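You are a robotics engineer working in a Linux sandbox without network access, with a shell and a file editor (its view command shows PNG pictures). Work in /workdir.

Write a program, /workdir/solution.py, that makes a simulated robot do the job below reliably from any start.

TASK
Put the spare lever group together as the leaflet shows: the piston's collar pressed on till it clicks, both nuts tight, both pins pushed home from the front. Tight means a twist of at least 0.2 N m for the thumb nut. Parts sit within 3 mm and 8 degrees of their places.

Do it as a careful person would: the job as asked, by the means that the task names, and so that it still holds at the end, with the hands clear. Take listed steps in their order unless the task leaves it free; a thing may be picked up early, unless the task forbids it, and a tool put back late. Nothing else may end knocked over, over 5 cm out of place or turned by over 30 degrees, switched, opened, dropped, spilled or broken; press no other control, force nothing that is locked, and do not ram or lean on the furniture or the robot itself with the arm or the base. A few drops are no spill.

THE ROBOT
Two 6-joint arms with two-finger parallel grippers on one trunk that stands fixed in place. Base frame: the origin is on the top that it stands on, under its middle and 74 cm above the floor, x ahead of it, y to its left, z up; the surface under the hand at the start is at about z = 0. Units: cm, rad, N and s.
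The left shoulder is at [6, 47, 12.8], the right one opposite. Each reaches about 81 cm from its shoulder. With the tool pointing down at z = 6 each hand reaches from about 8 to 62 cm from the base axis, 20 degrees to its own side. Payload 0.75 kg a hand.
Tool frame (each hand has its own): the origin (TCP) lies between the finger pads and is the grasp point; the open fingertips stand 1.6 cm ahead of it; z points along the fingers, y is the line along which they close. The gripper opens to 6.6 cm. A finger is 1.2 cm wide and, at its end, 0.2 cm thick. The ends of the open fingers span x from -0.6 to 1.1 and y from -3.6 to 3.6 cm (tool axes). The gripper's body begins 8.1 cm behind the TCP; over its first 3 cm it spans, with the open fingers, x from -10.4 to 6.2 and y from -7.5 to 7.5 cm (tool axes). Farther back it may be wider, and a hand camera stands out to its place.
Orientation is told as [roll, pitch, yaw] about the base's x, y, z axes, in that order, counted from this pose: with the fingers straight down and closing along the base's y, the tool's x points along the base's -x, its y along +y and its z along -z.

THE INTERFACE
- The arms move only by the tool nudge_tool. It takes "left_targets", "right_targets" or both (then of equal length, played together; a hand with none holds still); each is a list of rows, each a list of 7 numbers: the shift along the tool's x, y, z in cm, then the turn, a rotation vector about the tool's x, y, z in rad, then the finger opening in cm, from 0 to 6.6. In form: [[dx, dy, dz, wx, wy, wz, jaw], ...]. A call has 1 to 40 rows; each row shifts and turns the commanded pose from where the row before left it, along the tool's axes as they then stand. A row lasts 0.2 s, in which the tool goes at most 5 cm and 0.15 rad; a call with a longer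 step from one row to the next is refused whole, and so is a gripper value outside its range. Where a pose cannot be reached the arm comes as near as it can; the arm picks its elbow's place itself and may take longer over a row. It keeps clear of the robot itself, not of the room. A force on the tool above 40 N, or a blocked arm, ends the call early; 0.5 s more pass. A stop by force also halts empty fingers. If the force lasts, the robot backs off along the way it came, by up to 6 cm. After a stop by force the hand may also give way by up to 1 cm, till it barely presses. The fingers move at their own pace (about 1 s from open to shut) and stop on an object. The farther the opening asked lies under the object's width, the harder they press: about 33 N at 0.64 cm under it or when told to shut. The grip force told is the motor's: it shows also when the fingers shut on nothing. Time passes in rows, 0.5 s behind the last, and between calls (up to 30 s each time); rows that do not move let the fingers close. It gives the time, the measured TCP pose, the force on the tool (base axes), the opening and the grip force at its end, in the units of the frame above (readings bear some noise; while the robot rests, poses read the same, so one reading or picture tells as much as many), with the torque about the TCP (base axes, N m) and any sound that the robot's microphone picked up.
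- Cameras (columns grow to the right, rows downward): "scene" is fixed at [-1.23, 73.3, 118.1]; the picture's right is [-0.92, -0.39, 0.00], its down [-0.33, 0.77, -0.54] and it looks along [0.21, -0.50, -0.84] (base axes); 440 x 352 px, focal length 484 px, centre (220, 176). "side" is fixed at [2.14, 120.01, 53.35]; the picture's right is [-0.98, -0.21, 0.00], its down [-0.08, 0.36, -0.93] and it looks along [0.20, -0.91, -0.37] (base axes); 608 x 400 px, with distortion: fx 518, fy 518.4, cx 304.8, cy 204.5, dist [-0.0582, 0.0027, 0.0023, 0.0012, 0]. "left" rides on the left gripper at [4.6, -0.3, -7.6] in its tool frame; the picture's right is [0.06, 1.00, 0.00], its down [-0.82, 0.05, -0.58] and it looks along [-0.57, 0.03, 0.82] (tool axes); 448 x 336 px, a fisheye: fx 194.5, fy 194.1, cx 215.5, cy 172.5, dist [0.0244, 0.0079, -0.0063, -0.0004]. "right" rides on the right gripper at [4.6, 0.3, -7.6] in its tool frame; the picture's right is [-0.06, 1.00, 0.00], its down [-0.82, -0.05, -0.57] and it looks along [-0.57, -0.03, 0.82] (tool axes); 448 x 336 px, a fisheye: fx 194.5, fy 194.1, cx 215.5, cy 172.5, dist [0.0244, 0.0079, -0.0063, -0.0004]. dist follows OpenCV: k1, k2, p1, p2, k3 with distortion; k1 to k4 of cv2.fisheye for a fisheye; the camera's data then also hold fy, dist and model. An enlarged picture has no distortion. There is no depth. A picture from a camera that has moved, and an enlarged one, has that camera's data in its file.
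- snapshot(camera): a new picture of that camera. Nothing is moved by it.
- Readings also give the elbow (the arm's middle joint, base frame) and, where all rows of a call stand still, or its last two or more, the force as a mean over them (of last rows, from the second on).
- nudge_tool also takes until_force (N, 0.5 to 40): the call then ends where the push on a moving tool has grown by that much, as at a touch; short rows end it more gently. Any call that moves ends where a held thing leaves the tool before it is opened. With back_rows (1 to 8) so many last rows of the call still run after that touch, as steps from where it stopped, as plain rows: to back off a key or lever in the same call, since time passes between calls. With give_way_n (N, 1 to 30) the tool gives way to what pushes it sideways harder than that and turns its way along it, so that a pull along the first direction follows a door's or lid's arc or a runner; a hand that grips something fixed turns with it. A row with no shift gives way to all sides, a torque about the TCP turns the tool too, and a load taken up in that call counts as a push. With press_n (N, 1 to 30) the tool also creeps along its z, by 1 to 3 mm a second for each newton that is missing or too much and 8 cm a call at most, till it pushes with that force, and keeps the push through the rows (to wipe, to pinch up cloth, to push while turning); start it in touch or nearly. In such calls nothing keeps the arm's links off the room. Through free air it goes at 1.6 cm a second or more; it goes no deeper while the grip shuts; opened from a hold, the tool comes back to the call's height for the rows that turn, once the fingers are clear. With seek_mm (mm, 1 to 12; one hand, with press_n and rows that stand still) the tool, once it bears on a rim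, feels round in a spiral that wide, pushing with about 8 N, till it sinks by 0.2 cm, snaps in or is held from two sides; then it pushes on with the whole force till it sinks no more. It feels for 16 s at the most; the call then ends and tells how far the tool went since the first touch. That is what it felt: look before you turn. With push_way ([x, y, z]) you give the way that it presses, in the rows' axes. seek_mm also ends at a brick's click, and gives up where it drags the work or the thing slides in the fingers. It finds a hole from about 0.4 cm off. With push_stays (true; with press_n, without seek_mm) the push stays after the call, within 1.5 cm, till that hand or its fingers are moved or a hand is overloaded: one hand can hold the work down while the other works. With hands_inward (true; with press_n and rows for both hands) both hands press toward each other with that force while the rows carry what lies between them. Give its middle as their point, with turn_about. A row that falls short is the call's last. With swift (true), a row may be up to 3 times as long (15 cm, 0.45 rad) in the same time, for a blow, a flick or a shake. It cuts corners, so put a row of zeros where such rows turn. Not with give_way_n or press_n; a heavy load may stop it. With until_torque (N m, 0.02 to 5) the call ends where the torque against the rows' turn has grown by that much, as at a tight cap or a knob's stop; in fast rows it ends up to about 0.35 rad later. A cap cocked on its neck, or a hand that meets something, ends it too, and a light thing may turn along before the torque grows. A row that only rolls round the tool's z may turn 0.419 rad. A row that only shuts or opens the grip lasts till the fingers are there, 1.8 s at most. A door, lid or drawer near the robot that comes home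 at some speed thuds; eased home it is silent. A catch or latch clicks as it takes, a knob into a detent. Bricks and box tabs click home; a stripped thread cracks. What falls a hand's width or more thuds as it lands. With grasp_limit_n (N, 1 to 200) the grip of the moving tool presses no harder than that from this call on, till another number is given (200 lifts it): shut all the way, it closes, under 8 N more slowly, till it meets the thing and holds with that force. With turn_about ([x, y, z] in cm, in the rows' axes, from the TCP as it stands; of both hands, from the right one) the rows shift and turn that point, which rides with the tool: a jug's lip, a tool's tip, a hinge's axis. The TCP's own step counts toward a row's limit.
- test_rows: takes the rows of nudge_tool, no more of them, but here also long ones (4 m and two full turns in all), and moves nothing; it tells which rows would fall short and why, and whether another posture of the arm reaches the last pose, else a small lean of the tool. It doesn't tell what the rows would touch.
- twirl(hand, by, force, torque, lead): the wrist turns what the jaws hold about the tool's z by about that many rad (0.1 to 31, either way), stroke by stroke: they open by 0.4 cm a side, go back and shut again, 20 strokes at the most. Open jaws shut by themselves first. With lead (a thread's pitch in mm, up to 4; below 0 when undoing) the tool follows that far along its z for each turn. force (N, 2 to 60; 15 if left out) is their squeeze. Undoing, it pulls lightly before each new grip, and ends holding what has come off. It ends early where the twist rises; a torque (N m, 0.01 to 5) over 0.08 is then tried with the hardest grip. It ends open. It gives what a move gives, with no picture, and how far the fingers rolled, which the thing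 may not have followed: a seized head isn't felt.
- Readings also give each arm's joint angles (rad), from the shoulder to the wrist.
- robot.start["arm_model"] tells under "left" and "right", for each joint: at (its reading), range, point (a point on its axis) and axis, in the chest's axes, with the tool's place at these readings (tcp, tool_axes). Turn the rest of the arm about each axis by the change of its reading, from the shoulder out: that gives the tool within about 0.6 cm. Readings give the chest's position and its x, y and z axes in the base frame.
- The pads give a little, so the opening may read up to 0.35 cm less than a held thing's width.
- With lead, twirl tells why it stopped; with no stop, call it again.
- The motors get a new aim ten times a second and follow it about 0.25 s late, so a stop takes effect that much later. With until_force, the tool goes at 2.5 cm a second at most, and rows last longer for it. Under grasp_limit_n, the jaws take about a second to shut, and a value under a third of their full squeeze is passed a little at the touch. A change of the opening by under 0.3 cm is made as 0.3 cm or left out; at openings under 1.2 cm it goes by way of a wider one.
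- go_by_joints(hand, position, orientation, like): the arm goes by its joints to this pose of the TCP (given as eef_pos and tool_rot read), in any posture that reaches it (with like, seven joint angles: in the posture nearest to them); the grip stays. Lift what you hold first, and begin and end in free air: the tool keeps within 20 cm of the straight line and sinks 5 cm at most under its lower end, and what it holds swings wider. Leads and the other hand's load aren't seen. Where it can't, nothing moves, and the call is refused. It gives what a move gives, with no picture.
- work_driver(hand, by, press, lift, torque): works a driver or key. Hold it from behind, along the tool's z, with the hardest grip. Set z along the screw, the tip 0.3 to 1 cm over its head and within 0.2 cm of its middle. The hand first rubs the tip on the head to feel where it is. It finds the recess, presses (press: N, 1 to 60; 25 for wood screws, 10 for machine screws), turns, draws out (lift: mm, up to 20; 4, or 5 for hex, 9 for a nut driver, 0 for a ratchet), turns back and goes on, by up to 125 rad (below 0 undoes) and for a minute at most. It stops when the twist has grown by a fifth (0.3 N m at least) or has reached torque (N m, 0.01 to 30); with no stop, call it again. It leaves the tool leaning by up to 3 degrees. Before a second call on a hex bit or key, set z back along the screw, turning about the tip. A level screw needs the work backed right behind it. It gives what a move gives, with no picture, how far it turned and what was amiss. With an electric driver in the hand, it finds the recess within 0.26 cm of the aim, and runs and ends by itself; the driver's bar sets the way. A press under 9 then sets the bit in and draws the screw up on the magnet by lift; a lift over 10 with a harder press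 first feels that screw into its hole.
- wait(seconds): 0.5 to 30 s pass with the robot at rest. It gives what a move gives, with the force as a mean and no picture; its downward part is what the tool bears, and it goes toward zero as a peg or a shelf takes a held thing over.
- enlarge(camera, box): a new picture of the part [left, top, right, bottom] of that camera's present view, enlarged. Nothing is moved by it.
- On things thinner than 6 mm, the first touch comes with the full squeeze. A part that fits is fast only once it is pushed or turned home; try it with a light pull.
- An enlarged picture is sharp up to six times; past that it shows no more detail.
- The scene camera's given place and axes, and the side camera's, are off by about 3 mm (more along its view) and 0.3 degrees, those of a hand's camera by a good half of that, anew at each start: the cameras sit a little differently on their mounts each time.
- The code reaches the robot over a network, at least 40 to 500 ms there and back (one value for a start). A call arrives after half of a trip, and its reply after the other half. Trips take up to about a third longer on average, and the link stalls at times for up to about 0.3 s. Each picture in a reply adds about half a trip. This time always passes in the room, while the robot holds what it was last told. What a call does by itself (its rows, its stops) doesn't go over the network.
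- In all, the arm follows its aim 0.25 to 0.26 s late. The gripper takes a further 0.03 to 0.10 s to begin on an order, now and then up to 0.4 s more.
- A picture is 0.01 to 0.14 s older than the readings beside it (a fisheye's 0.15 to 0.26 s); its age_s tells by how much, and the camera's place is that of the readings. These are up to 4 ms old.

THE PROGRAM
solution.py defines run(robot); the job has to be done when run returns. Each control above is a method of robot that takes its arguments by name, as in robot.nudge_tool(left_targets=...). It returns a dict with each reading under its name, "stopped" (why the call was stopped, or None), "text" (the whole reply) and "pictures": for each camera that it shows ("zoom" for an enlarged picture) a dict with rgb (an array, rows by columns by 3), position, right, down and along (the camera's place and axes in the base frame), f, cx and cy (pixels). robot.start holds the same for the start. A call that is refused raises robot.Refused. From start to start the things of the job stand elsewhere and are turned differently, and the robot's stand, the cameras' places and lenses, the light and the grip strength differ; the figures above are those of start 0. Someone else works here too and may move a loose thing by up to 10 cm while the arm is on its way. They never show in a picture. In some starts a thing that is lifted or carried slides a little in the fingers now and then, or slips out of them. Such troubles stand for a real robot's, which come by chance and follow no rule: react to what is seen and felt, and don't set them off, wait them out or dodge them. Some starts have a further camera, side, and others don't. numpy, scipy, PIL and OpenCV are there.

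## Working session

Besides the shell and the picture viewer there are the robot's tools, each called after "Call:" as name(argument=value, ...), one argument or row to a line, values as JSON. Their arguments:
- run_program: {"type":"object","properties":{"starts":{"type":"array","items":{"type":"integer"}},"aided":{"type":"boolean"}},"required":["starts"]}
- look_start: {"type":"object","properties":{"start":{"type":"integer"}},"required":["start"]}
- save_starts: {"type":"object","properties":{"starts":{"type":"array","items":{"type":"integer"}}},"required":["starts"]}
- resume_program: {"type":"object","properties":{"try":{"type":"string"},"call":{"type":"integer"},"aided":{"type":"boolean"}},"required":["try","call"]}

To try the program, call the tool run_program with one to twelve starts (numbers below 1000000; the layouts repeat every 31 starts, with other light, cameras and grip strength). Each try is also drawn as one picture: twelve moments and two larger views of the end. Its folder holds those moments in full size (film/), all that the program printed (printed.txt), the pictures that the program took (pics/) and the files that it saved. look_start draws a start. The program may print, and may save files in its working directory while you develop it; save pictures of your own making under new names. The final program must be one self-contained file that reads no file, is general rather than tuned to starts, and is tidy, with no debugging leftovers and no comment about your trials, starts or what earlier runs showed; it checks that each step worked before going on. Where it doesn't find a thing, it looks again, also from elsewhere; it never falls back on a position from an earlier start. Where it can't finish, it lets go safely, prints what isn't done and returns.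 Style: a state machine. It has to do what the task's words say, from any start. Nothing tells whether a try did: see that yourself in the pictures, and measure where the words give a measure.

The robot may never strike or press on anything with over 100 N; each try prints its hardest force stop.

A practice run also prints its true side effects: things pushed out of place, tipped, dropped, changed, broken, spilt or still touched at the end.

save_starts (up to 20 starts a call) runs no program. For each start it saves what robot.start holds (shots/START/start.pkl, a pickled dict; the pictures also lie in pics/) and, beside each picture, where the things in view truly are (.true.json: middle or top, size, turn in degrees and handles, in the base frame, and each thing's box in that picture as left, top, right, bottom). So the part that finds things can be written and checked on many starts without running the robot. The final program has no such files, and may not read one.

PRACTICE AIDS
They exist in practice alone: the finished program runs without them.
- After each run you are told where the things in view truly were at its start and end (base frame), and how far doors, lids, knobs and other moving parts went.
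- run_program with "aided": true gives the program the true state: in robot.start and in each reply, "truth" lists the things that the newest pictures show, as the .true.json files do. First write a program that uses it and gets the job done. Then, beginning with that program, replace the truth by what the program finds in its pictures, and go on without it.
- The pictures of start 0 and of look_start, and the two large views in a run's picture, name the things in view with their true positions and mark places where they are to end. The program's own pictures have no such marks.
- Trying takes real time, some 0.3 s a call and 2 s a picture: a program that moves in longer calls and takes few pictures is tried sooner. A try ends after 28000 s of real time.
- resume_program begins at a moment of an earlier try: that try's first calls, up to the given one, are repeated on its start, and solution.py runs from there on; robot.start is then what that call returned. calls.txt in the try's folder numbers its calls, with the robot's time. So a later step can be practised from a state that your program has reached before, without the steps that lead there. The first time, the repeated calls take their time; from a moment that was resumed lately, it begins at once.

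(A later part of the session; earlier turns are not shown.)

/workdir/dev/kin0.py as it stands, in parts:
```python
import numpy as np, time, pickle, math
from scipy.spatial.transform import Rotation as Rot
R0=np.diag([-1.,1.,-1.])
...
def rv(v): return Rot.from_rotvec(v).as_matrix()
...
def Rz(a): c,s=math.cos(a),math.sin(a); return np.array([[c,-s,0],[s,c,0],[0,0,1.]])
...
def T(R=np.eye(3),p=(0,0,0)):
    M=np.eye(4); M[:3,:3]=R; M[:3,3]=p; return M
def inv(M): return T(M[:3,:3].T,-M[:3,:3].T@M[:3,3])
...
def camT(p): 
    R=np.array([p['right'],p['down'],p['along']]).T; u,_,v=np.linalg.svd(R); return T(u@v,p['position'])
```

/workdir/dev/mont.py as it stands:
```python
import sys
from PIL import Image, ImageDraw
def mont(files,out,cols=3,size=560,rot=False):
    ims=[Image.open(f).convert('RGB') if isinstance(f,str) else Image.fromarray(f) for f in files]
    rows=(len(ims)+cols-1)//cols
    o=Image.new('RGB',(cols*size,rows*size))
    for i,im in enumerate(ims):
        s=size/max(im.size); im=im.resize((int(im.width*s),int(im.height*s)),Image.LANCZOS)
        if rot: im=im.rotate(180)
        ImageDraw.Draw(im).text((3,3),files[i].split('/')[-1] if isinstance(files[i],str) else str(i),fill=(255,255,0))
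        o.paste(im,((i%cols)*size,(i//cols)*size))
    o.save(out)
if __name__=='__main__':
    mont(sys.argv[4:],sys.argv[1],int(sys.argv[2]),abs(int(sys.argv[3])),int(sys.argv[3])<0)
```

View /tmp/m.png

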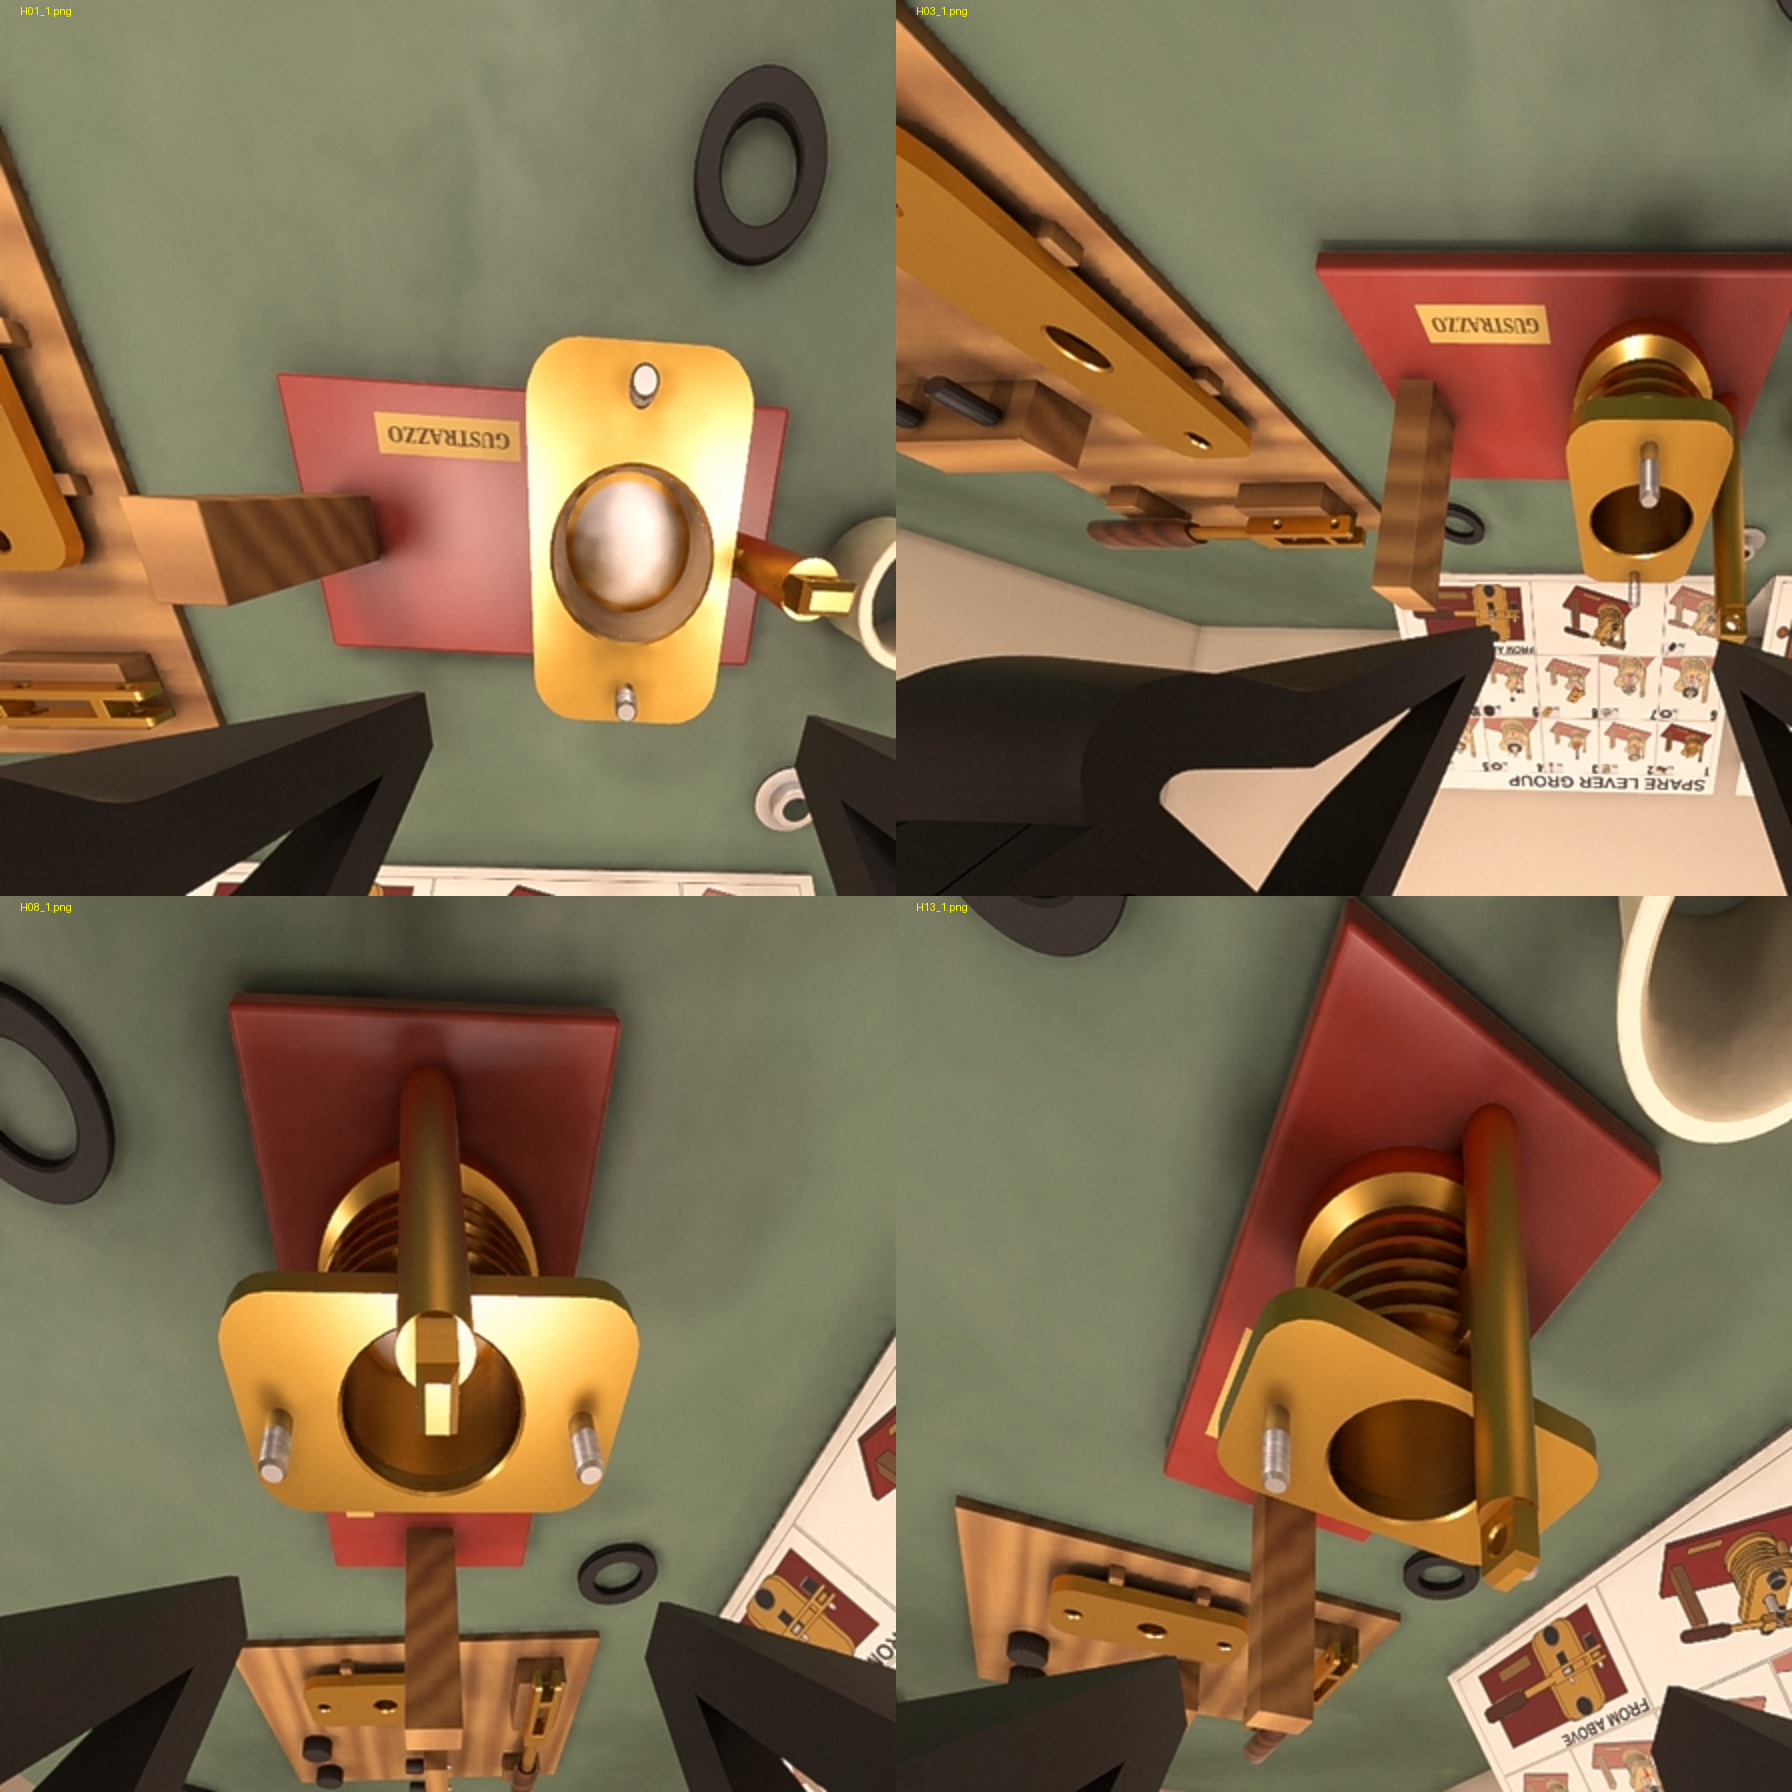

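```bash
cd /workdir; cat > dev/ba0.py <<'EOF'
import sys; sys.path.insert(0,'dev')
from kin0 import *
from scipy.optimize import least_squares
L=pickle.load(open('runs/005_start16/log.pkl','rb'))
pics={t:r['pictures']['zoom'] for n,t,k,r,c in L if n=='enlarge'}
obs={'H01_1':((0,0),{'b+-':(279,375),'b--':(787,409),'b++':(336,644),'b-+':(745,663),'s-':(645,379),'s+':(626,711),'post':(826,599),'w+-':(122,496),'w--':(197,499),'w-+':(227,604),'w++':(156,601),'l+-':(374,412),'l--':(519,421),'l-+':(521,462),'l++':(380,453),'sb-':(641,394),'bore':(632,553)}),
'H03_1':((896,0),{'b+-':(1317,267),'l+-':(1415,305),'l--':(1546,305),'l-+':(1551,344),'l++':(1431,343),'s-':(1649,501),'s+':(1634,603),'w+-':(1373,589),'w--':(1412,591),'w-+':(1437,610),'sb-':(1649,449)}),
'H08_1':((0,896),{'b--':(231,1006),'b-+':(619,1020),'b+-':(335,1564),'b++':(522,1565),'s-':(272,1473),'s+':(590,1474),'post':(437,1407),'w--':(406,1727),'w-+':(463,1728),'w+-':(408,1749),'w++':(460,1749),'sb-':(278,1420),'bore':(432,1412)}),
'H13_1':((896,896),{'b--':(1349,925),'b-+':(1659,1177),'b+-':(1167,1472),'s-':(1275,1484),'post':(1507,1578),'w--':(1247,1710),'w-+':(1313,1717),'w+-':(1244,1723),'sb-':(1277,1415)})}
names=sorted({n for o in obs.values() for n in o[1]})
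H=T(Rz(-np.pi/2),[35.6,6.4,0])
def un(x): return x[:24].reshape(4,6),dict(zip(names,x[24:].reshape(-1,3)))
def res(x):
    cs,P=un(x); r=[]
    for c,(t,(off,o)) in zip(cs,obs.items()):
        p=pics[t]; C=inv(H)@camT(p)@T(rv(c[3:]),c[:3])
        for n,uv in o.items():
            q=(inv(C)@[*P[n],1])[:3]; r+=list(q[:2]/q[2]*p['f']+[p['cx'],p['cy']]-(np.array(uv)-off)/2)
    for n in ['b+-','b--','b++','b-+']:
        r+=[100*(P[n][0]-10.6*(1 if n[1]=='+' else -1)),100*(P[n][2]-P['b++'][2])]
    r+=[100*(P['b++'][1]+P['b+-'][1]),100*(P['post'][2]-15.8)]
    return np.array(r)
x=np.r_[np.zeros(24),np.tile([0,0,5.],len(names))]
s=least_squares(res,x); cs,P=un(s.x); print(np.sqrt(np.mean(s.fun**2)))
for n in names: print(n,P[n].round(2))
print(cs[:,:3].round(2),np.degrees(cs[:,3:]).round(2))
EOF
python3 dev/ba0.py
```

```text
0.6365202992536267
b++ [10.6   5.36  1.17]
b+- [10.6  -5.36  1.17]
b-+ [-10.6    5.42   1.17]
b-- [-10.6   -5.35   1.17]
bore [-3.9  -0.09  8.76]
l++ [ 6.89 -2.89  1.48]
l+- [ 6.87 -4.31  1.47]
l-+ [ 0.82 -2.87  1.59]
l-- [ 0.81 -4.31  1.58]
post [-8.68  0.   15.8 ]
s+ [-3.84  4.68 11.57]
s- [-3.89 -4.69 11.59]
sb- [-3.92 -4.67  9.23]
w++ [ 9.82  1.21 13.71]
w+- [ 9.74 -1.32 13.68]
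w-+ [ 7.92  1.27 13.61]
w-- [ 7.78 -1.4  13.73]
[[-1.08 -0.36  0.06]
 [-0.74 -0.43 -0.67]
 [-0.01  0.59  0.55]
 [-0.21  0.39  0.15]] [[-3.91  1.66  1.14]
 [-4.99 -3.66  1.  ]
 [ 2.51  0.85  3.55]
 [-0.07  0.06  4.28]]
```

```bash
mkdir -p /workdir/src; cd /workdir; cat > src/a_geom.py <<'EOF'
import math

import cv2
import numpy as np
from scipy.spatial.transform import Rotation

# ---------------------------------------------------------------- geometry (cm, rad)

EYE = np.eye(3)
UP = np.array([0.0, 0.0, 1.0])
DOWNWARD = np.diag([-1.0, 1.0, -1.0])


def rot(v):
    return cv2.Rodrigues(np.asarray(v, float).reshape(3, 1))[0]


def rotvec(R):
    return Rotation.from_matrix(R).as_rotvec()


def rot_x(a):
    c, s = math.cos(a), math.sin(a)
    return np.array([[1.0, 0, 0], [0, c, -s], [0, s, c]])


def rot_y(a):
    c, s = math.cos(a), math.sin(a)
    return np.array([[c, 0, s], [0, 1.0, 0], [-s, 0, c]])


def rot_z(a):
    c, s = math.cos(a), math.sin(a)
    return np.array([[c, -s, 0], [s, c, 0], [0, 0, 1.0]])


def frame(R=EYE, p=(0, 0, 0)):
    M = np.eye(4)
    M[:3, :3] = R
    M[:3, 3] = p
    return M


def shift(x=0.0, y=0.0, z=0.0):
    return frame(EYE, (x, y, z))


def flat(x, y, z=0.0, yaw=0.0):
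    return frame(rot_z(yaw), (x, y, z))


def inv(M):
    return frame(M[:3, :3].T, -M[:3, :3].T @ M[:3, 3])


def carry(M, points):
    return np.asarray(points, float) @ M[:3, :3].T + M[:3, 3]


def yaw_of(M):
    return math.atan2(M[1, 0] - M[0, 1], M[0, 0] + M[1, 1])


def tilt_of(M):
    return math.acos(min(1.0, max(-1.0, M[2, 2])))


def wrap(a, period=2 * math.pi):
    return (a + period / 2) % period - period / 2


def norm(v):
    return float(np.linalg.norm(v))


def unit(v):
    v = np.asarray(v, float)
    return v / np.maximum(np.linalg.norm(v, axis=-1, keepdims=True), 1e-12)


def skew(v):
    return np.array([[0, -v[2], v[1]], [v[2], 0, -v[0]], [-v[1], v[0], 0.0]])


def nudged(M, step):
    """The pose M shifted by step[:3] and turned by step[3:] about its origin, in its parent's axes."""
    return frame(rot(step[3:]) @ M[:3, :3], M[:3, 3] + step[:3])


def gap(M, goal):
    """The step for which nudged(M, step) is the goal."""
    return np.r_[goal[:3, 3] - M[:3, 3], rotvec(goal[:3, :3] @ M[:3, :3].T)]


def blend(A, B, t):
    return nudged(A, gap(A, B) * t)


def turn_onto(a, b):
    """The least rotation that takes the direction a to the direction b."""
    axis = np.cross(a, b)
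    return rot(unit(axis) * math.atan2(norm(axis), float(np.dot(a, b))))


EOF
cat > src/b_shapes.py <<'EOF'
# ---------------------------------------------------------------- shapes: their edges, and what they hide

class Lathe:
    """A surface of revolution about the z axis of `at`, from a profile of (radius, z) points.

    `mute` lists the profile points whose circles are not drawn; `walls` lists the
    profile segments that show an outline (all, if left out).
    """

    def __init__(self, profile, at=np.eye(4), mute=(), walls=None, tag=""):
        self.profile, self.at, self.tag = np.array(profile, float), at, tag
        self.mute = mute
        self.walls = range(len(profile) - 1) if walls is None else walls

    def edges(self, eye, step):
        points, tangents = [], []
        for i, (r, z) in enumerate(self.profile):
            if r > 0 and i not in self.mute:
                a = np.linspace(0, 2 * math.pi, max(12, int(2 * math.pi * r / step)), endpoint=False)
                points.append(np.c_[r * np.cos(a), r * np.sin(a), np.full(len(a), z)])
                tangents.append(np.c_[-np.sin(a), np.cos(a), 0 * a])
        e = carry(inv(self.at), eye)
        for i in self.walls:
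            (r0, z0), (r1, z1) = self.profile[i], self.profile[i + 1]
            if abs(z1 - z0) < 0.25:
                continue
            c = (r0 + (r1 - r0) / (z1 - z0) * (e[2] - z0)) / max(math.hypot(e[0], e[1]), 1e-6)
            if abs(c) < 1:
                for a in math.atan2(e[1], e[0]) + np.array([1, -1]) * math.acos(c):
                    p, d = line_samples((r0 * math.cos(a), r0 * math.sin(a), z0),
                                        (r1 * math.cos(a), r1 * math.sin(a), z1), step)
                    points.append(p)
                    tangents.append(d)
        if not points:
            return np.zeros((0, 3)), np.zeros((0, 3))
        return carry(self.at, np.vstack(points)), np.vstack(tangents) @ self.at[:3, :3].T

    def hides(self, eye, points, last):
        back = inv(self.at)
        e = carry(back, eye)
        d = carry(back, points) - e
        dd, ed, ee = d[:, 0] ** 2 + d[:, 1] ** 2, d[:, :2] @ e[:2], e[:2] @ e[:2]
        hidden = np.zeros(len(d), bool)
        if not (ee - ed ** 2 / (dd + 1e-12) < self.profile[:, 0].max() ** 2).any():
            return hidden
        for (r0, z0), (r1, z1) in zip(self.profile, self.profile[1:]):
            if abs(z1 - z0) < 1e-6:
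                t = (z0 - e[2]) / (d[:, 2] + 1e-12)
                r = np.sqrt(np.abs(ee + 2 * ed * t + dd * t * t))
                hidden |= (t > 0) & (t < last) & (r > min(r0, r1)) & (r < max(r0, r1))
                continue
            k = (r1 - r0) / (z1 - z0)
            m, n = r0 + k * (e[2] - z0), k * d[:, 2]
            a, b, c = dd - n * n + 1e-12, ed - m * n, ee - m * m
            disc = b * b - a * c
            root = np.sqrt(np.maximum(disc, 0))
            for t in ((-b - root) / a, (-b + root) / a):
                z = e[2] + t * d[:, 2]
                hidden |= (disc > 1e-7 * np.abs(b * b)) & (t > 0) & (t < last) & (z > min(z0, z1)) & (z < max(z0, z1))
        return hidden


class Hull:
    """A convex solid, given by its corners and by the lines on it that show as edges.

    `holes` are (centre, axis, radius) of round holes that one can look into.
    """

    def __init__(self, corners, lines=(), holes=(), at=np.eye(4), tag=""):
        self.corners, self.tag = carry(at, corners), tag
        self.lines = [carry(at, line) for line in lines]
        self.holes = [(carry(at, c), at[:3, :3] @ np.array(a, float), r) for c, a, r in holes]
        self.planes = np.unique(ConvexHull(self.corners).equations.round(6), axis=0)

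    def edges(self, eye, step):
        parts = [line_samples(a, b, step) for a, b in self.lines]
        if not parts:
            return np.zeros((0, 3)), np.zeros((0, 3))
        return np.vstack([p for p, _ in parts]), np.vstack([d for _, d in parts])

    def hides(self, eye, points, last):
        d = points - eye
        height = self.planes[:, :3] @ eye + self.planes[:, 3] + 0.004
        rate = d @ self.planes[:, :3].T + 1e-12
        t = -height / rate
        enter = np.where(rate < 0, t, 0).max(1)
        leave = np.where(rate > 0, t, 9e9).min(1)
        hidden = (enter < leave) & (enter < last)
        for centre, axis, radius in self.holes:
            off = eye + d * enter[:, None] - centre
            hidden &= np.linalg.norm(off - np.outer(off @ axis, axis), axis=1) > radius
        return hidden

    def distance(self, points):
        return (points @ self.planes[:, :3].T + self.planes[:, 3]).max(1)


def line_samples(a, b, step):
    a, b = np.array(a, float), np.array(b, float)
    n = max(1, int(round(norm(b - a) / step)))
    return a + np.outer((np.arange(n) + 0.5) / n, b - a), np.tile(unit(b - a), (n, 1))


def outline(x0, x1, y0, y1, r=0.0, n=4):
    """A rectangle with corners rounded by r."""
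    if r == 0:
        return [(x1, y1), (x0, y1), (x0, y0), (x1, y0)]
    centres = outline(x0 + r, x1 - r, y0 + r, y1 - r)
    return [(x + r * math.cos(a), y + r * math.sin(a)) for i, (x, y) in enumerate(centres)
            for a in np.linspace(i, i + 1, n + 1) * math.pi / 2]


def loop(corners):
    return list(zip(corners, corners[1:] + corners[:1]))


def prism(shape, z0, z1, at=np.eye(4), holes=(), top=None, draw="bts", tag=""):
    """A solid between `shape` at z0 and `top` at z1; `draw` picks its bottom, top and side edges."""
    low = [(x, y, z0) for x, y in shape]
    high = [(x, y, z1) for x, y in (top or shape)]
    lines = (loop(low) if "b" in draw else []) + (loop(high) if "t" in draw else [])
    if "s" in draw and len(shape) == 4:
        lines += list(zip(low, high))
    return Hull(low + high, lines, holes, at, tag)


def box(x0, x1, y0, y1, z0, z1, **more):
    return prism(outline(x0, x1, y0, y1), z0, z1, **more)


def bore(radius, chamfer, z0, z1, at=np.eye(4), tag=""):
    """The wall of a through hole with a chamfer at each end."""
    return Lathe([(radius + chamfer, z0), (radius, z0 + chamfer), (radius, z1 - chamfer), (radius + chamfer, z1)],
                 at, walls=(), tag=tag)


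def visible_edges(body, eye, step, blockers=()):
    """Points and tangents on the edges of a body (a list of shapes) that an eye sees, and the shape of each.

    `blockers` are (pose, body) of other things, in this body's frame.
    """
    parts = [shape.edges(eye, step) for shape in body]
    points, tangents = np.vstack([p for p, _ in parts]), np.vstack([d for _, d in parts])
    owner = np.concatenate([np.full(len(p), i) for i, (p, _) in enumerate(parts)])
    for pose, shapes in [(np.eye(4), body)] + list(blockers):
        back = inv(pose)
        for shape in shapes:
            if len(points):
                last = 1 - 0.04 / np.linalg.norm(points - eye, axis=1)
                keep = ~shape.hides(carry(back, eye), carry(back, points), last)
                points, tangents, owner = points[keep], tangents[keep], owner[keep]
    return points, tangents, owner


EOF
sed -i 's/^from scipy.spatial.transform import Rotation/from scipy.spatial import ConvexHull\nfrom scipy.spatial.transform import Rotation/' src/a_geom.py
cat > src/d_vision.py <<'EOF'
# ---------------------------------------------------------------- pictures, and fitting shapes to their edges

class Picture:
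    """A camera's picture with its lens; `pose` is the camera's place as the robot tells it."""

    BINS = 8

    def __init__(self, data):
        self.rgb = np.asarray(data["rgb"])
        self.height, self.width = self.rgb.shape[:2]
        self.f = np.array([data["f"], data.get("fy", data["f"])], float)
        self.centre = np.array([data["cx"], data["cy"]], float)
        self.lens, self.dist = data.get("model"), np.array(data.get("dist", ()), float)
        u, _, vt = np.linalg.svd(np.array([data["right"], data["down"], data["along"]], float).T)
        self.pose = frame(u @ vt, data["position"])
        self._gradient, self._maps = None, {}

    def project(self, points):
        """Pixels (whole numbers at their middles) of points given in the camera's axes."""
        points = np.asarray(points, float)
        xy, z = points[..., :2], points[..., 2:]
        if self.lens == "fisheye":
            r = np.linalg.norm(xy, axis=-1, keepdims=True) + 1e-9
            a = np.minimum(np.arctan2(r, z), 1.6)
            xy = xy / r * a * (1 + sum(k * a ** (2 * i + 2) for i, k in enumerate(self.dist)))
        else:
            xy = xy / np.maximum(z, 0.05)
            if len(self.dist):
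                k1, k2, p1, p2, k3 = self.dist
                x, y = xy[..., :1], xy[..., 1:]
                s = np.minimum(x * x + y * y, 2.0)
                xy = xy * (1 + k1 * s + k2 * s * s + k3 * s ** 3) + np.concatenate(
                    [2 * p1 * x * y + p2 * (s + 2 * x * x), p1 * (s + 2 * y * y) + 2 * p2 * x * y], -1)
        return xy * self.f + self.centre - 0.5

    def shows(self, uv, margin=3):
        inside = ((uv[..., 0] > margin) & (uv[..., 0] < self.width - 1 - margin)
                  & (uv[..., 1] > margin) & (uv[..., 1] < self.height - 1 - margin))
        if self.lens == "fisheye":
            inside &= np.linalg.norm((uv - self.centre) / self.f, axis=-1) < 1.08
        return inside

    @property
    def gradient(self):
        """Colour gradients along the columns and rows, with the darks stretched."""
        if self._gradient is None:
            image = cv2.GaussianBlur(np.sqrt(self.rgb.astype(np.float32) + 8) * 22, (0, 0), 0.7)
            self._gradient = [cv2.Sobel(image, cv2.CV_32F, i, 1 - i, ksize=3, scale=1 / 8) for i in (1, 0)]
        return self._gradient

    def edge_maps(self, blur):
        """For each direction, how near each pixel is to an edge that runs across it, from 0 to 1."""
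        if blur not in self._maps:
            gx, gy = self.gradient
            xx, yy, xy = (gx * gx).sum(2), (gy * gy).sum(2), (gx * gy).sum(2)
            angle = 0.5 * np.arctan2(2 * xy, xx - yy)
            power = np.sqrt(xx + yy)
            power = power ** 2 / (power ** 2 + 5.0 ** 2) * (power >= 0.8 * cv2.dilate(power, np.ones((3, 3))))
            disc = cv2.getStructuringElement(cv2.MORPH_ELLIPSE, (2 * int(blur) + 1,) * 2)
            maps = []
            for b in range(self.BINS):
                off = wrap(angle - b * math.pi / self.BINS, math.pi)
                near = cv2.dilate((power * np.exp(-(off / 0.33) ** 2)).astype(np.float32), disc)
                maps.append(cv2.GaussianBlur(near, (0, 0), 0.6 * blur))
            self._maps[blur] = np.array(maps)
        return self._maps[blur]

    def edges_across(self, uv, normal, reach):
        """The strength, from 0 to 1, and the exact offset of the edges on each normal within reach."""
        offsets = np.arange(-reach - 1, reach + 2, dtype=np.float32)
        along = np.c_[-normal[:, 1], normal[:, 0]]
        spots = uv[:, None] + normal[:, None] * offsets[None, :, None]
        gx, gy = (sum(cv2.remap(g, (spots + along[:, None] * s).astype(np.float32), None, cv2.INTER_LINEAR)
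                      for s in (-1.5, 0, 1.5)) / 3 for g in self.gradient)
        nx, ny = normal[:, 0, None, None], normal[:, 1, None, None]
        across = np.linalg.norm(gx * nx + gy * ny, axis=2)
        aside = np.linalg.norm(gy * nx - gx * ny, axis=2)[:, 1:-1]
        before, here, after = across[:, :-2], across[:, 1:-1], across[:, 2:]
        peak = (here > before) & (here >= after)
        fine = 0.5 * (before - after) / np.minimum(before - 2 * here + after, -1e-6)
        strength = peak * here ** 2 / (here ** 2 + 4.0 ** 2) * np.exp(-(np.arctan2(aside, here) / 0.45) ** 2)
        strength *= (here / (here + 25.0)) ** 0.3 * 1.25
        return np.minimum(strength, 1), offsets[1:-1] + np.clip(fine, -0.5, 0.5)


class Fit:
    """A body's pose in a camera's axes, what the edges tell about it, and how well they match."""

    def __init__(self, pose, info, score, count, by_shape):
        self.pose, self.info, self.score, self.count, self.by_shape = pose, info, score, count, by_shape


def edge_samples(picture, body, pose, blockers, spacing, most=900):
    """Evenly spread points on the body's edges that the picture should show."""
    eye = inv(pose)[:3, 3]
    pixel = max(norm(pose[:3, 3]), 6.0) / picture.f[0]
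    points, tangents, owner = visible_edges(body, eye, max(0.05, spacing * pixel),
                                            [(inv(pose) @ M, b) for M, b in blockers])
    uv, _, length = project_edges(picture, pose, points, tangents)
    keep = np.flatnonzero(picture.shows(uv) & (carry(pose, points)[:, 2] > 1) & (length * pixel > 0.2))
    if len(keep) > most:
        keep = keep[np.linspace(0, len(keep) - 1, most).astype(int)]
    return points[keep], tangents[keep], owner[keep]


def project_edges(picture, pose, points, tangents):
    uv = picture.project(carry(pose, points))
    run = (picture.project(carry(pose, points + 0.01 * tangents)) - uv) / 0.01
    return uv, unit(np.c_[-run[:, 1], run[:, 0]]), np.linalg.norm(run, axis=1)


def edge_slopes(picture, pose, points, normal):
    """How far each point moves along its normal, in pixels, for a step of the pose."""
    where = carry(pose, points)
    uv = picture.project(where)
    slope = np.stack([((picture.project(where + 1e-3 * e) - uv) * normal).sum(1) / 1e-3 for e in EYE], 1)
    return np.c_[slope, np.cross(where - pose[:3, 3], slope)]


def match_edges(picture, uv, normal, sigma):
    """For each point: the offset to its edge, the weight of that, and how sure the match is."""
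    strength, offset = picture.edges_across(uv, normal, int(math.ceil(3 * sigma)))
    near = strength * np.exp(-0.5 * (offset / sigma) ** 2)
    total = near.sum(1)
    return (near * offset).sum(1) / (total + 1e-9), total / (total + 0.15), near.max(1)


def refine(picture, body, pose, guess, spread, blockers=(), sigmas=(4, 2.5, 1.5, 1.0)):
    """Pull the pose onto the picture's edges; `guess` with its covariance `spread` holds what they leave open."""
    prior = np.linalg.inv(spread)
    for sigma in sigmas:
        points, tangents, owner = edge_samples(picture, body, pose, blockers, 4)
        if len(points) < 8:
            return None
        for _ in range(4):
            uv, normal, _ = project_edges(picture, pose, points, tangents)
            offset, weight, sure = match_edges(picture, uv, normal, sigma)
            slopes = edge_slopes(picture, pose, points, normal)
            weight = weight / (1.2 ** 2 + sigma ** 2)
            info = slopes.T @ (slopes * weight[:, None])
            step = np.linalg.solve(info + prior, slopes.T @ (weight * offset) * 1.3 + prior @ gap(pose, guess))
            pose = nudged(pose, step)
            if np.abs(slopes @ step).max() < 0.1 * sigma:
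                break
    by_shape = {}
    for tag in {shape.tag for shape in body}:
        mine = np.array([shape.tag == tag for shape in body])[owner]
        by_shape[tag] = (float(sure[mine].mean()) if mine.any() else 0.0, int(mine.sum()))
    return Fit(pose, info, float(sure.mean()), len(points), by_shape)


def slide(picture, body, pose, spread, blockers, tries):
    """Slide the body's outline over the picture as far as `spread` allows; gives the best places with their scores."""
    points, tangents, _ = edge_samples(picture, body, pose, blockers, 7, 260)
    if len(points) < 8:
        return []
    uv, normal, _ = project_edges(picture, pose, points, tangents)
    moves = np.stack([edge_slopes(picture, pose, points, np.tile(e, (len(points), 1))).mean(0) for e in np.eye(2)])
    wander = moves @ spread @ moves.T + np.eye(2)
    reach = np.minimum(3 * np.sqrt(np.diag(wander)), 130)
    pitch = max(1, int(round(reach.max() / 28)))
    du, dv = (np.arange(-(r // pitch), r // pitch + 1).astype(int) * pitch for r in reach)
    maps = picture.edge_maps(max(2, pitch))
    bins = np.round(np.arctan2(normal[:, 1], normal[:, 0]) / math.pi * picture.BINS).astype(int) % picture.BINS
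    u, v = np.round(uv[:, :1]).astype(int) + du, np.round(uv[:, 1:]).astype(int) + dv
    inside = ((v >= 0) & (v < picture.height))[:, :, None] & ((u >= 0) & (u < picture.width))[:, None, :]
    values = maps[bins[:, None, None], v.clip(0, picture.height - 1)[:, :, None], u.clip(0, picture.width - 1)[:, None, :]]
    offsets = np.stack(np.meshgrid(du, dv), -1)
    score = np.where(inside, values, 0.25).mean(0) - 0.004 * (offsets @ np.linalg.inv(wander) * offsets).sum(-1)
    score = score.astype(np.float32)
    peaks = np.argwhere(score >= cv2.dilate(score, np.ones((5, 5))))
    peaks = sorted(peaks, key=lambda p: -score[p[0], p[1]])[:tries]
    gain = spread @ moves.T @ np.linalg.inv(wander)
    return [(float(score[i, j]), nudged(pose, gain @ offsets[i, j])) for i, j in peaks]


def locate(picture, body, guess, spread, blockers=(), starts=None, tries=3):
    """The best fit of a body near a guess, in the camera's axes; None if the picture does not show it."""
    if starts is None:
        starts = [guess] + [nudged(guess, sign * s) for s in unsure_steps(picture, body, guess, spread)
                            for sign in (1, -1)]
    found = sorted((c for pose in starts for c in slide(picture, body, pose, spread, blockers, 2)), key=lambda c: -c[0])
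    fits = [refine(picture, body, pose, guess, spread, blockers) for _, pose in found[:tries]]
    fits = [f for f in fits if f]
    prior = np.linalg.inv(spread)
    return max(fits, key=lambda f: f.score - 0.002 * gap(f.pose, guess) @ prior @ gap(f.pose, guess), default=None)


def unsure_steps(picture, body, pose, spread):
    """Likely steps of the pose that change the outline by more than a slide."""
    points, tangents, _ = edge_samples(picture, body, pose, (), 10, 150)
    if len(points) < 8:
        return []
    slopes = [edge_slopes(picture, pose, points, np.tile(e, (len(points), 1))) for e in np.eye(2)]
    bend = np.vstack([s - s.mean(0) for s in slopes]) / math.sqrt(len(points))
    root = np.linalg.cholesky(spread)
    _, size, ways = np.linalg.svd(bend @ root, full_matrices=False)
    return [root @ way * k for s, way in zip(size[:3], ways) for k in ((0.8, 1.7) if s > 5 else (1.2,)) if s > 2]


EOF
cat > dev/models_p.py <<'EOF'
ALONG_Y = rot_x(-math.pi / 2)
HP=dict(bx0=-6.7,bx1=14.5,by=5.4,bz=1.4,fx=3.5,fy=5.8,fr=1.5,fz0=8.0,fz1=9.1,br=2.8,bc=0.2,sy=4.7,sr=0.33,sz=11.6,sc=0.08,
        px=-4.8,pr=0.75,pz=13.8,tx=0.6,ty=0.38,tz=15.5,tx2=0.45,ty2=0.22,hz=14.7,hr=0.33,hc=0.08,wx0=11.7,wx1=13.7,wy=1.3,wz=13.7,
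        lx0=4.7,lx1=10.75,ly0=-4.3,ly1=-2.9,footr=3.9,footz=2.2)
def tongue(P,x,z0,dz=0,tag='tongue'):
    at=frame(ALONG_Y,(x,0,P['hz']+dz))
    return [box(x-P['tx'],x+P['tx'],-P['ty'],P['ty'],z0,P['tz']+dz,holes=[((x,0,P['hz']+dz),(0,1,0),P['hr']+P['hc']+.01)],tag=tag),
            prism(outline(x-P['tx'],x+P['tx'],-P['ty'],P['ty']),P['tz']+dz,15.8+dz,top=outline(x-P['tx2'],x+P['tx2'],-P['ty2'],P['ty2']),draw='ts',tag=tag),
            bore(P['hr'],P['hc'],-P['ty'],P['ty'],at,tag=tag)]
def head(P):
    return [box(P['bx0'],P['bx0']+21.2,-P['by'],P['by'],0,P['bz'],tag='base'),
      box(P['lx0'],P['lx1'],P['ly0'],P['ly1'],P['bz']-0.1,P['bz']+0.02,draw='t',tag='label'),
      Lathe([(P['footr'],P['bz']),(P['footr'],P['footz']),(3.4,P['footz']+.5),(3.4,P['fz0'])],mute=(0,2,3),walls=(),tag='foot'),
      prism(outline(-P['fx'],P['fx'],-P['fy'],P['fy'],P['fr']),P['fz0'],P['fz1'],holes=[((0,0,0),(0,0,1),P['br']+P['bc']+.01)],tag='flange'),
      Lathe([(P['br']+P['bc'],P['fz1']),(P['br'],P['fz1']-P['bc']),(P['br'],3)],mute=(2,),walls=(),tag='bore'),
      *[Lathe([(P['sr'],P['fz1']),(P['sr'],P['sz']-P['sc']),(P['sr']-P['sc'],P['sz']),(0,P['sz'])],shift(0,s*P['sy']),tag='stud') for s in(1,-1)],
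      Lathe([(P['pr'],P['bz']),(P['pr'],P['pz']),(0,P['pz'])],shift(P['px']),mute=(0,),tag='post'),
      *tongue(P,P['px'],P['pz']),
      box(P['wx0'],P['wx1'],-P['wy'],P['wy'],P['bz'],P['wz'],tag='rest')]
EOF
cat > dev/tools.py <<'EOF'
import sys,pickle,time,glob,json
sys.path.insert(0,'/workdir/dev')
for _f in ['src/a_geom.py','src/b_shapes.py','src/d_vision.py','dev/models_p.py']: exec(open('/workdir/'+_f).read())
from mont import mont
np.set_printoptions(suppress=True,linewidth=200,precision=3)
def overlay(pic,items,blockers=(),s=2,col=(0,255,255)):
    im=cv2.resize(pic.rgb,None,fx=s,fy=s,interpolation=cv2.INTER_CUBIC)
    for body,pose in items:
        p,t,_=edge_samples(pic,body,pose,blockers,4,3000)
        uv,n,_=project_edges(pic,pose,p,t)
        if len(uv)==0: continue
        _,_,sure=match_edges(pic,uv,n,1.0)
        for (u,v),k in zip((uv+.5)*s-.5,sure): cv2.circle(im,(int(round(u*16)),int(round(v*16))),16,col if k>0.4 else (255,0,255),-1,cv2.LINE_AA,4)
    return im
def camspread(pose,sp,sr):
    A=np.eye(6); A[:3,3:]=-skew(pose[:3,3])
    return A@np.diag([sp**2]*3+[sr**2]*3)@A.T
def calib(fn,P,free,views,sigmas=(3,2,1.5,1,1,1),prior=0.3,verbose=True):
    """views: list of [pic,pose,spread,blockers]; joint GN over shape params and poses"""
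    P=dict(P); P0=dict(P)
    for sigma in sigmas:
      for rep in range(2):
        body=fn(P); bodies=[fn({**P,k:P[k]+1e-3}) for k in free]
        S=np.eye(len(free))/prior**2; g=np.array([P0[k]-P[k] for k in free])/prior**2; store=[]
        for v in views:
            pic,pose,spread,bl=v[:4]
            p,t,own=edge_samples(pic,body,pose,bl,3,3000)
            uv,n,_=project_edges(pic,pose,p,t); off,w,sure=match_edges(pic,uv,n,sigma)
            J=edge_slopes(pic,pose,p,n); K=np.zeros((len(p),len(free))); eye=inv(pose)[:3,3]
            step=max(0.05,3*max(norm(pose[:3,3]),6.0)/pic.f[0])
            from scipy.spatial import cKDTree
            for si in set(own):
                m=own==si; a,_=body[si].edges(eye,step); idx=cKDTree(a).query(p[m])[1]
                for j,b2 in enumerate(bodies):
                    b,_=b2[si].edges(eye,step)
                    if b.shape==a.shape: K[m,j]=((b[idx]-a[idx])/1e-3@pose[:3,:3].T*J[m,:3]).sum(1)
            w=w/(1+sigma**2); A=np.linalg.inv(J.T@(J*w[:,None])+np.linalg.inv(spread)); Bm=J.T@(K*w[:,None]); b=J.T@(w*off)
            S+=K.T@(K*w[:,None])-Bm.T@A@Bm; g+=K.T@(w*off)-Bm.T@A@b; store.append((A,Bm,b,sure.mean()))
        d=np.linalg.solve(S,g)*1.2
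        for k,x in zip(free,d): P[k]+=x
        for v,(A,Bm,b,_) in zip(views,store): v[1]=nudged(v[1],A@(b*1.2-Bm@d))
    sd=np.sqrt(np.diag(np.linalg.inv(S)))
    if verbose: print('score',np.round([s[3] for s in store],2)); print(', '.join(f'{k}={P[k]:.3f}±{s:.3f}' for k,s in zip(free,sd)))
    return P
def truthpose(t): return flat(t['centre'][0],t['centre'][1],t['foot_top_z'][0],math.radians(t['yaw']))
EOF
cat > dev/c1.py <<'EOF'
from tools import *
L=pickle.load(open('/workdir/runs/005_start16/log.pkl','rb'))
pics={t:Picture(r['pictures']['zoom']) for n,t,k,r,c in L if n=='enlarge'}
H=flat(35.6,6.4,0,-math.pi/2)@shift(-3.9)
body=head(HP); V={}
for t,p in pics.items():
    if t[0]=='H' and t[-1]=='1':
        g=inv(p.pose)@H; t0=time.time(); f=locate(p,body,g,camspread(g,0.6,0.05))
        print(t,round(f.score,2),f.count,round(time.time()-t0,2),gap(p.pose,H@inv(f.pose))*[1,1,1,57.3,57.3,57.3]); V[t]=[p,f.pose,camspread(g,0.6,0.05),()]
        p0=pics[t[:-1]+'0']; f0=refine(p0,body,f.pose,f.pose,camspread(g,0.1,0.01)); V[t[:-1]+'0']=[p0,f0.pose,camspread(g,0.6,0.05),()]
free=[k for k in HP if k not in('tx2','ty2','hr','hc','tx','ty','tz','hz','sc')]
P=calib(head,HP,free,list(V.values()))
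pickle.dump((P,{t:v[1] for t,v in V.items()}),open('/tmp/head.pkl','wb'))
mont([overlay(V[t][0],[(head(P),V[t][1])]) for t in ['H02_0','H03_0','H06_1','H12_0']],'/tmp/m.png',2,896,True)
EOF
cd dev; python3 c1.py
```

```text
H01_1 0.58 574 0.51 [-0.191 -1.073 -0.371  2.113 -3.642 -0.075]
H02_1 0.58 623 0.5 [-0.177 -0.814 -0.121  0.975 -3.912 -1.427]
H03_1 0.57 481 0.53 [-0.604 -0.943 -0.143  0.189 -4.379 -2.871]
H06_1 0.54 729 0.42 [-0.017 -0.841  0.013  1.296 -3.833 -1.736]
H08_1 0.58 658 0.44 [ 0.055 -0.784  0.131  2.653 -3.304 -0.693]
H09_1 0.61 568 0.45 [-0.175 -1.194 -0.023  1.645 -3.798 -0.544]
H10_1 0.52 720 0.44 [-0.198 -1.069 -0.041  2.113 -3.28  -0.025]
H11_1 0.57 620 0.46 [-0.42  -1.125  0.041  1.57  -3.506  0.165]
H12_1 0.62 587 0.45 [-0.496 -0.733 -0.11   0.646 -4.169 -1.129]
H13_1 0.55 760 0.38 [-0.111 -0.404  0.002  1.935 -3.931 -0.815]
H14_1 0.57 743 0.33 [-0.186 -1.13  -0.079  1.518 -3.818  0.006]
score [0.78 0.8  0.77 0.81 0.66 0.76 0.67 0.71 0.71 0.79 0.85 0.85 0.66 0.71 0.75 0.79 0.74 0.77 0.7  0.73 0.74 0.78]
bx0=-6.568±0.005, bx1=14.500±0.300, by=5.370±0.003, bz=1.179±0.009, fx=3.520±0.003, fy=5.827±0.004, fr=1.597±0.008, fz0=8.118±0.009, fz1=9.118±0.006, br=2.858±0.002, bc=0.001±0.002, sy=4.613±0.004, sr=0.382±0.002, sz=11.514±0.008, px=-4.809±0.003, pr=0.792±0.001, pz=13.932±0.008, wx0=11.592±0.007, wx1=13.559±0.011, wy=1.277±0.003, wz=13.598±0.013, lx0=4.821±0.015, lx1=10.902±0.013, ly0=-4.330±0.005, ly1=-2.916±0.005, footr=3.906±0.007, footz=2.212±0.025
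```

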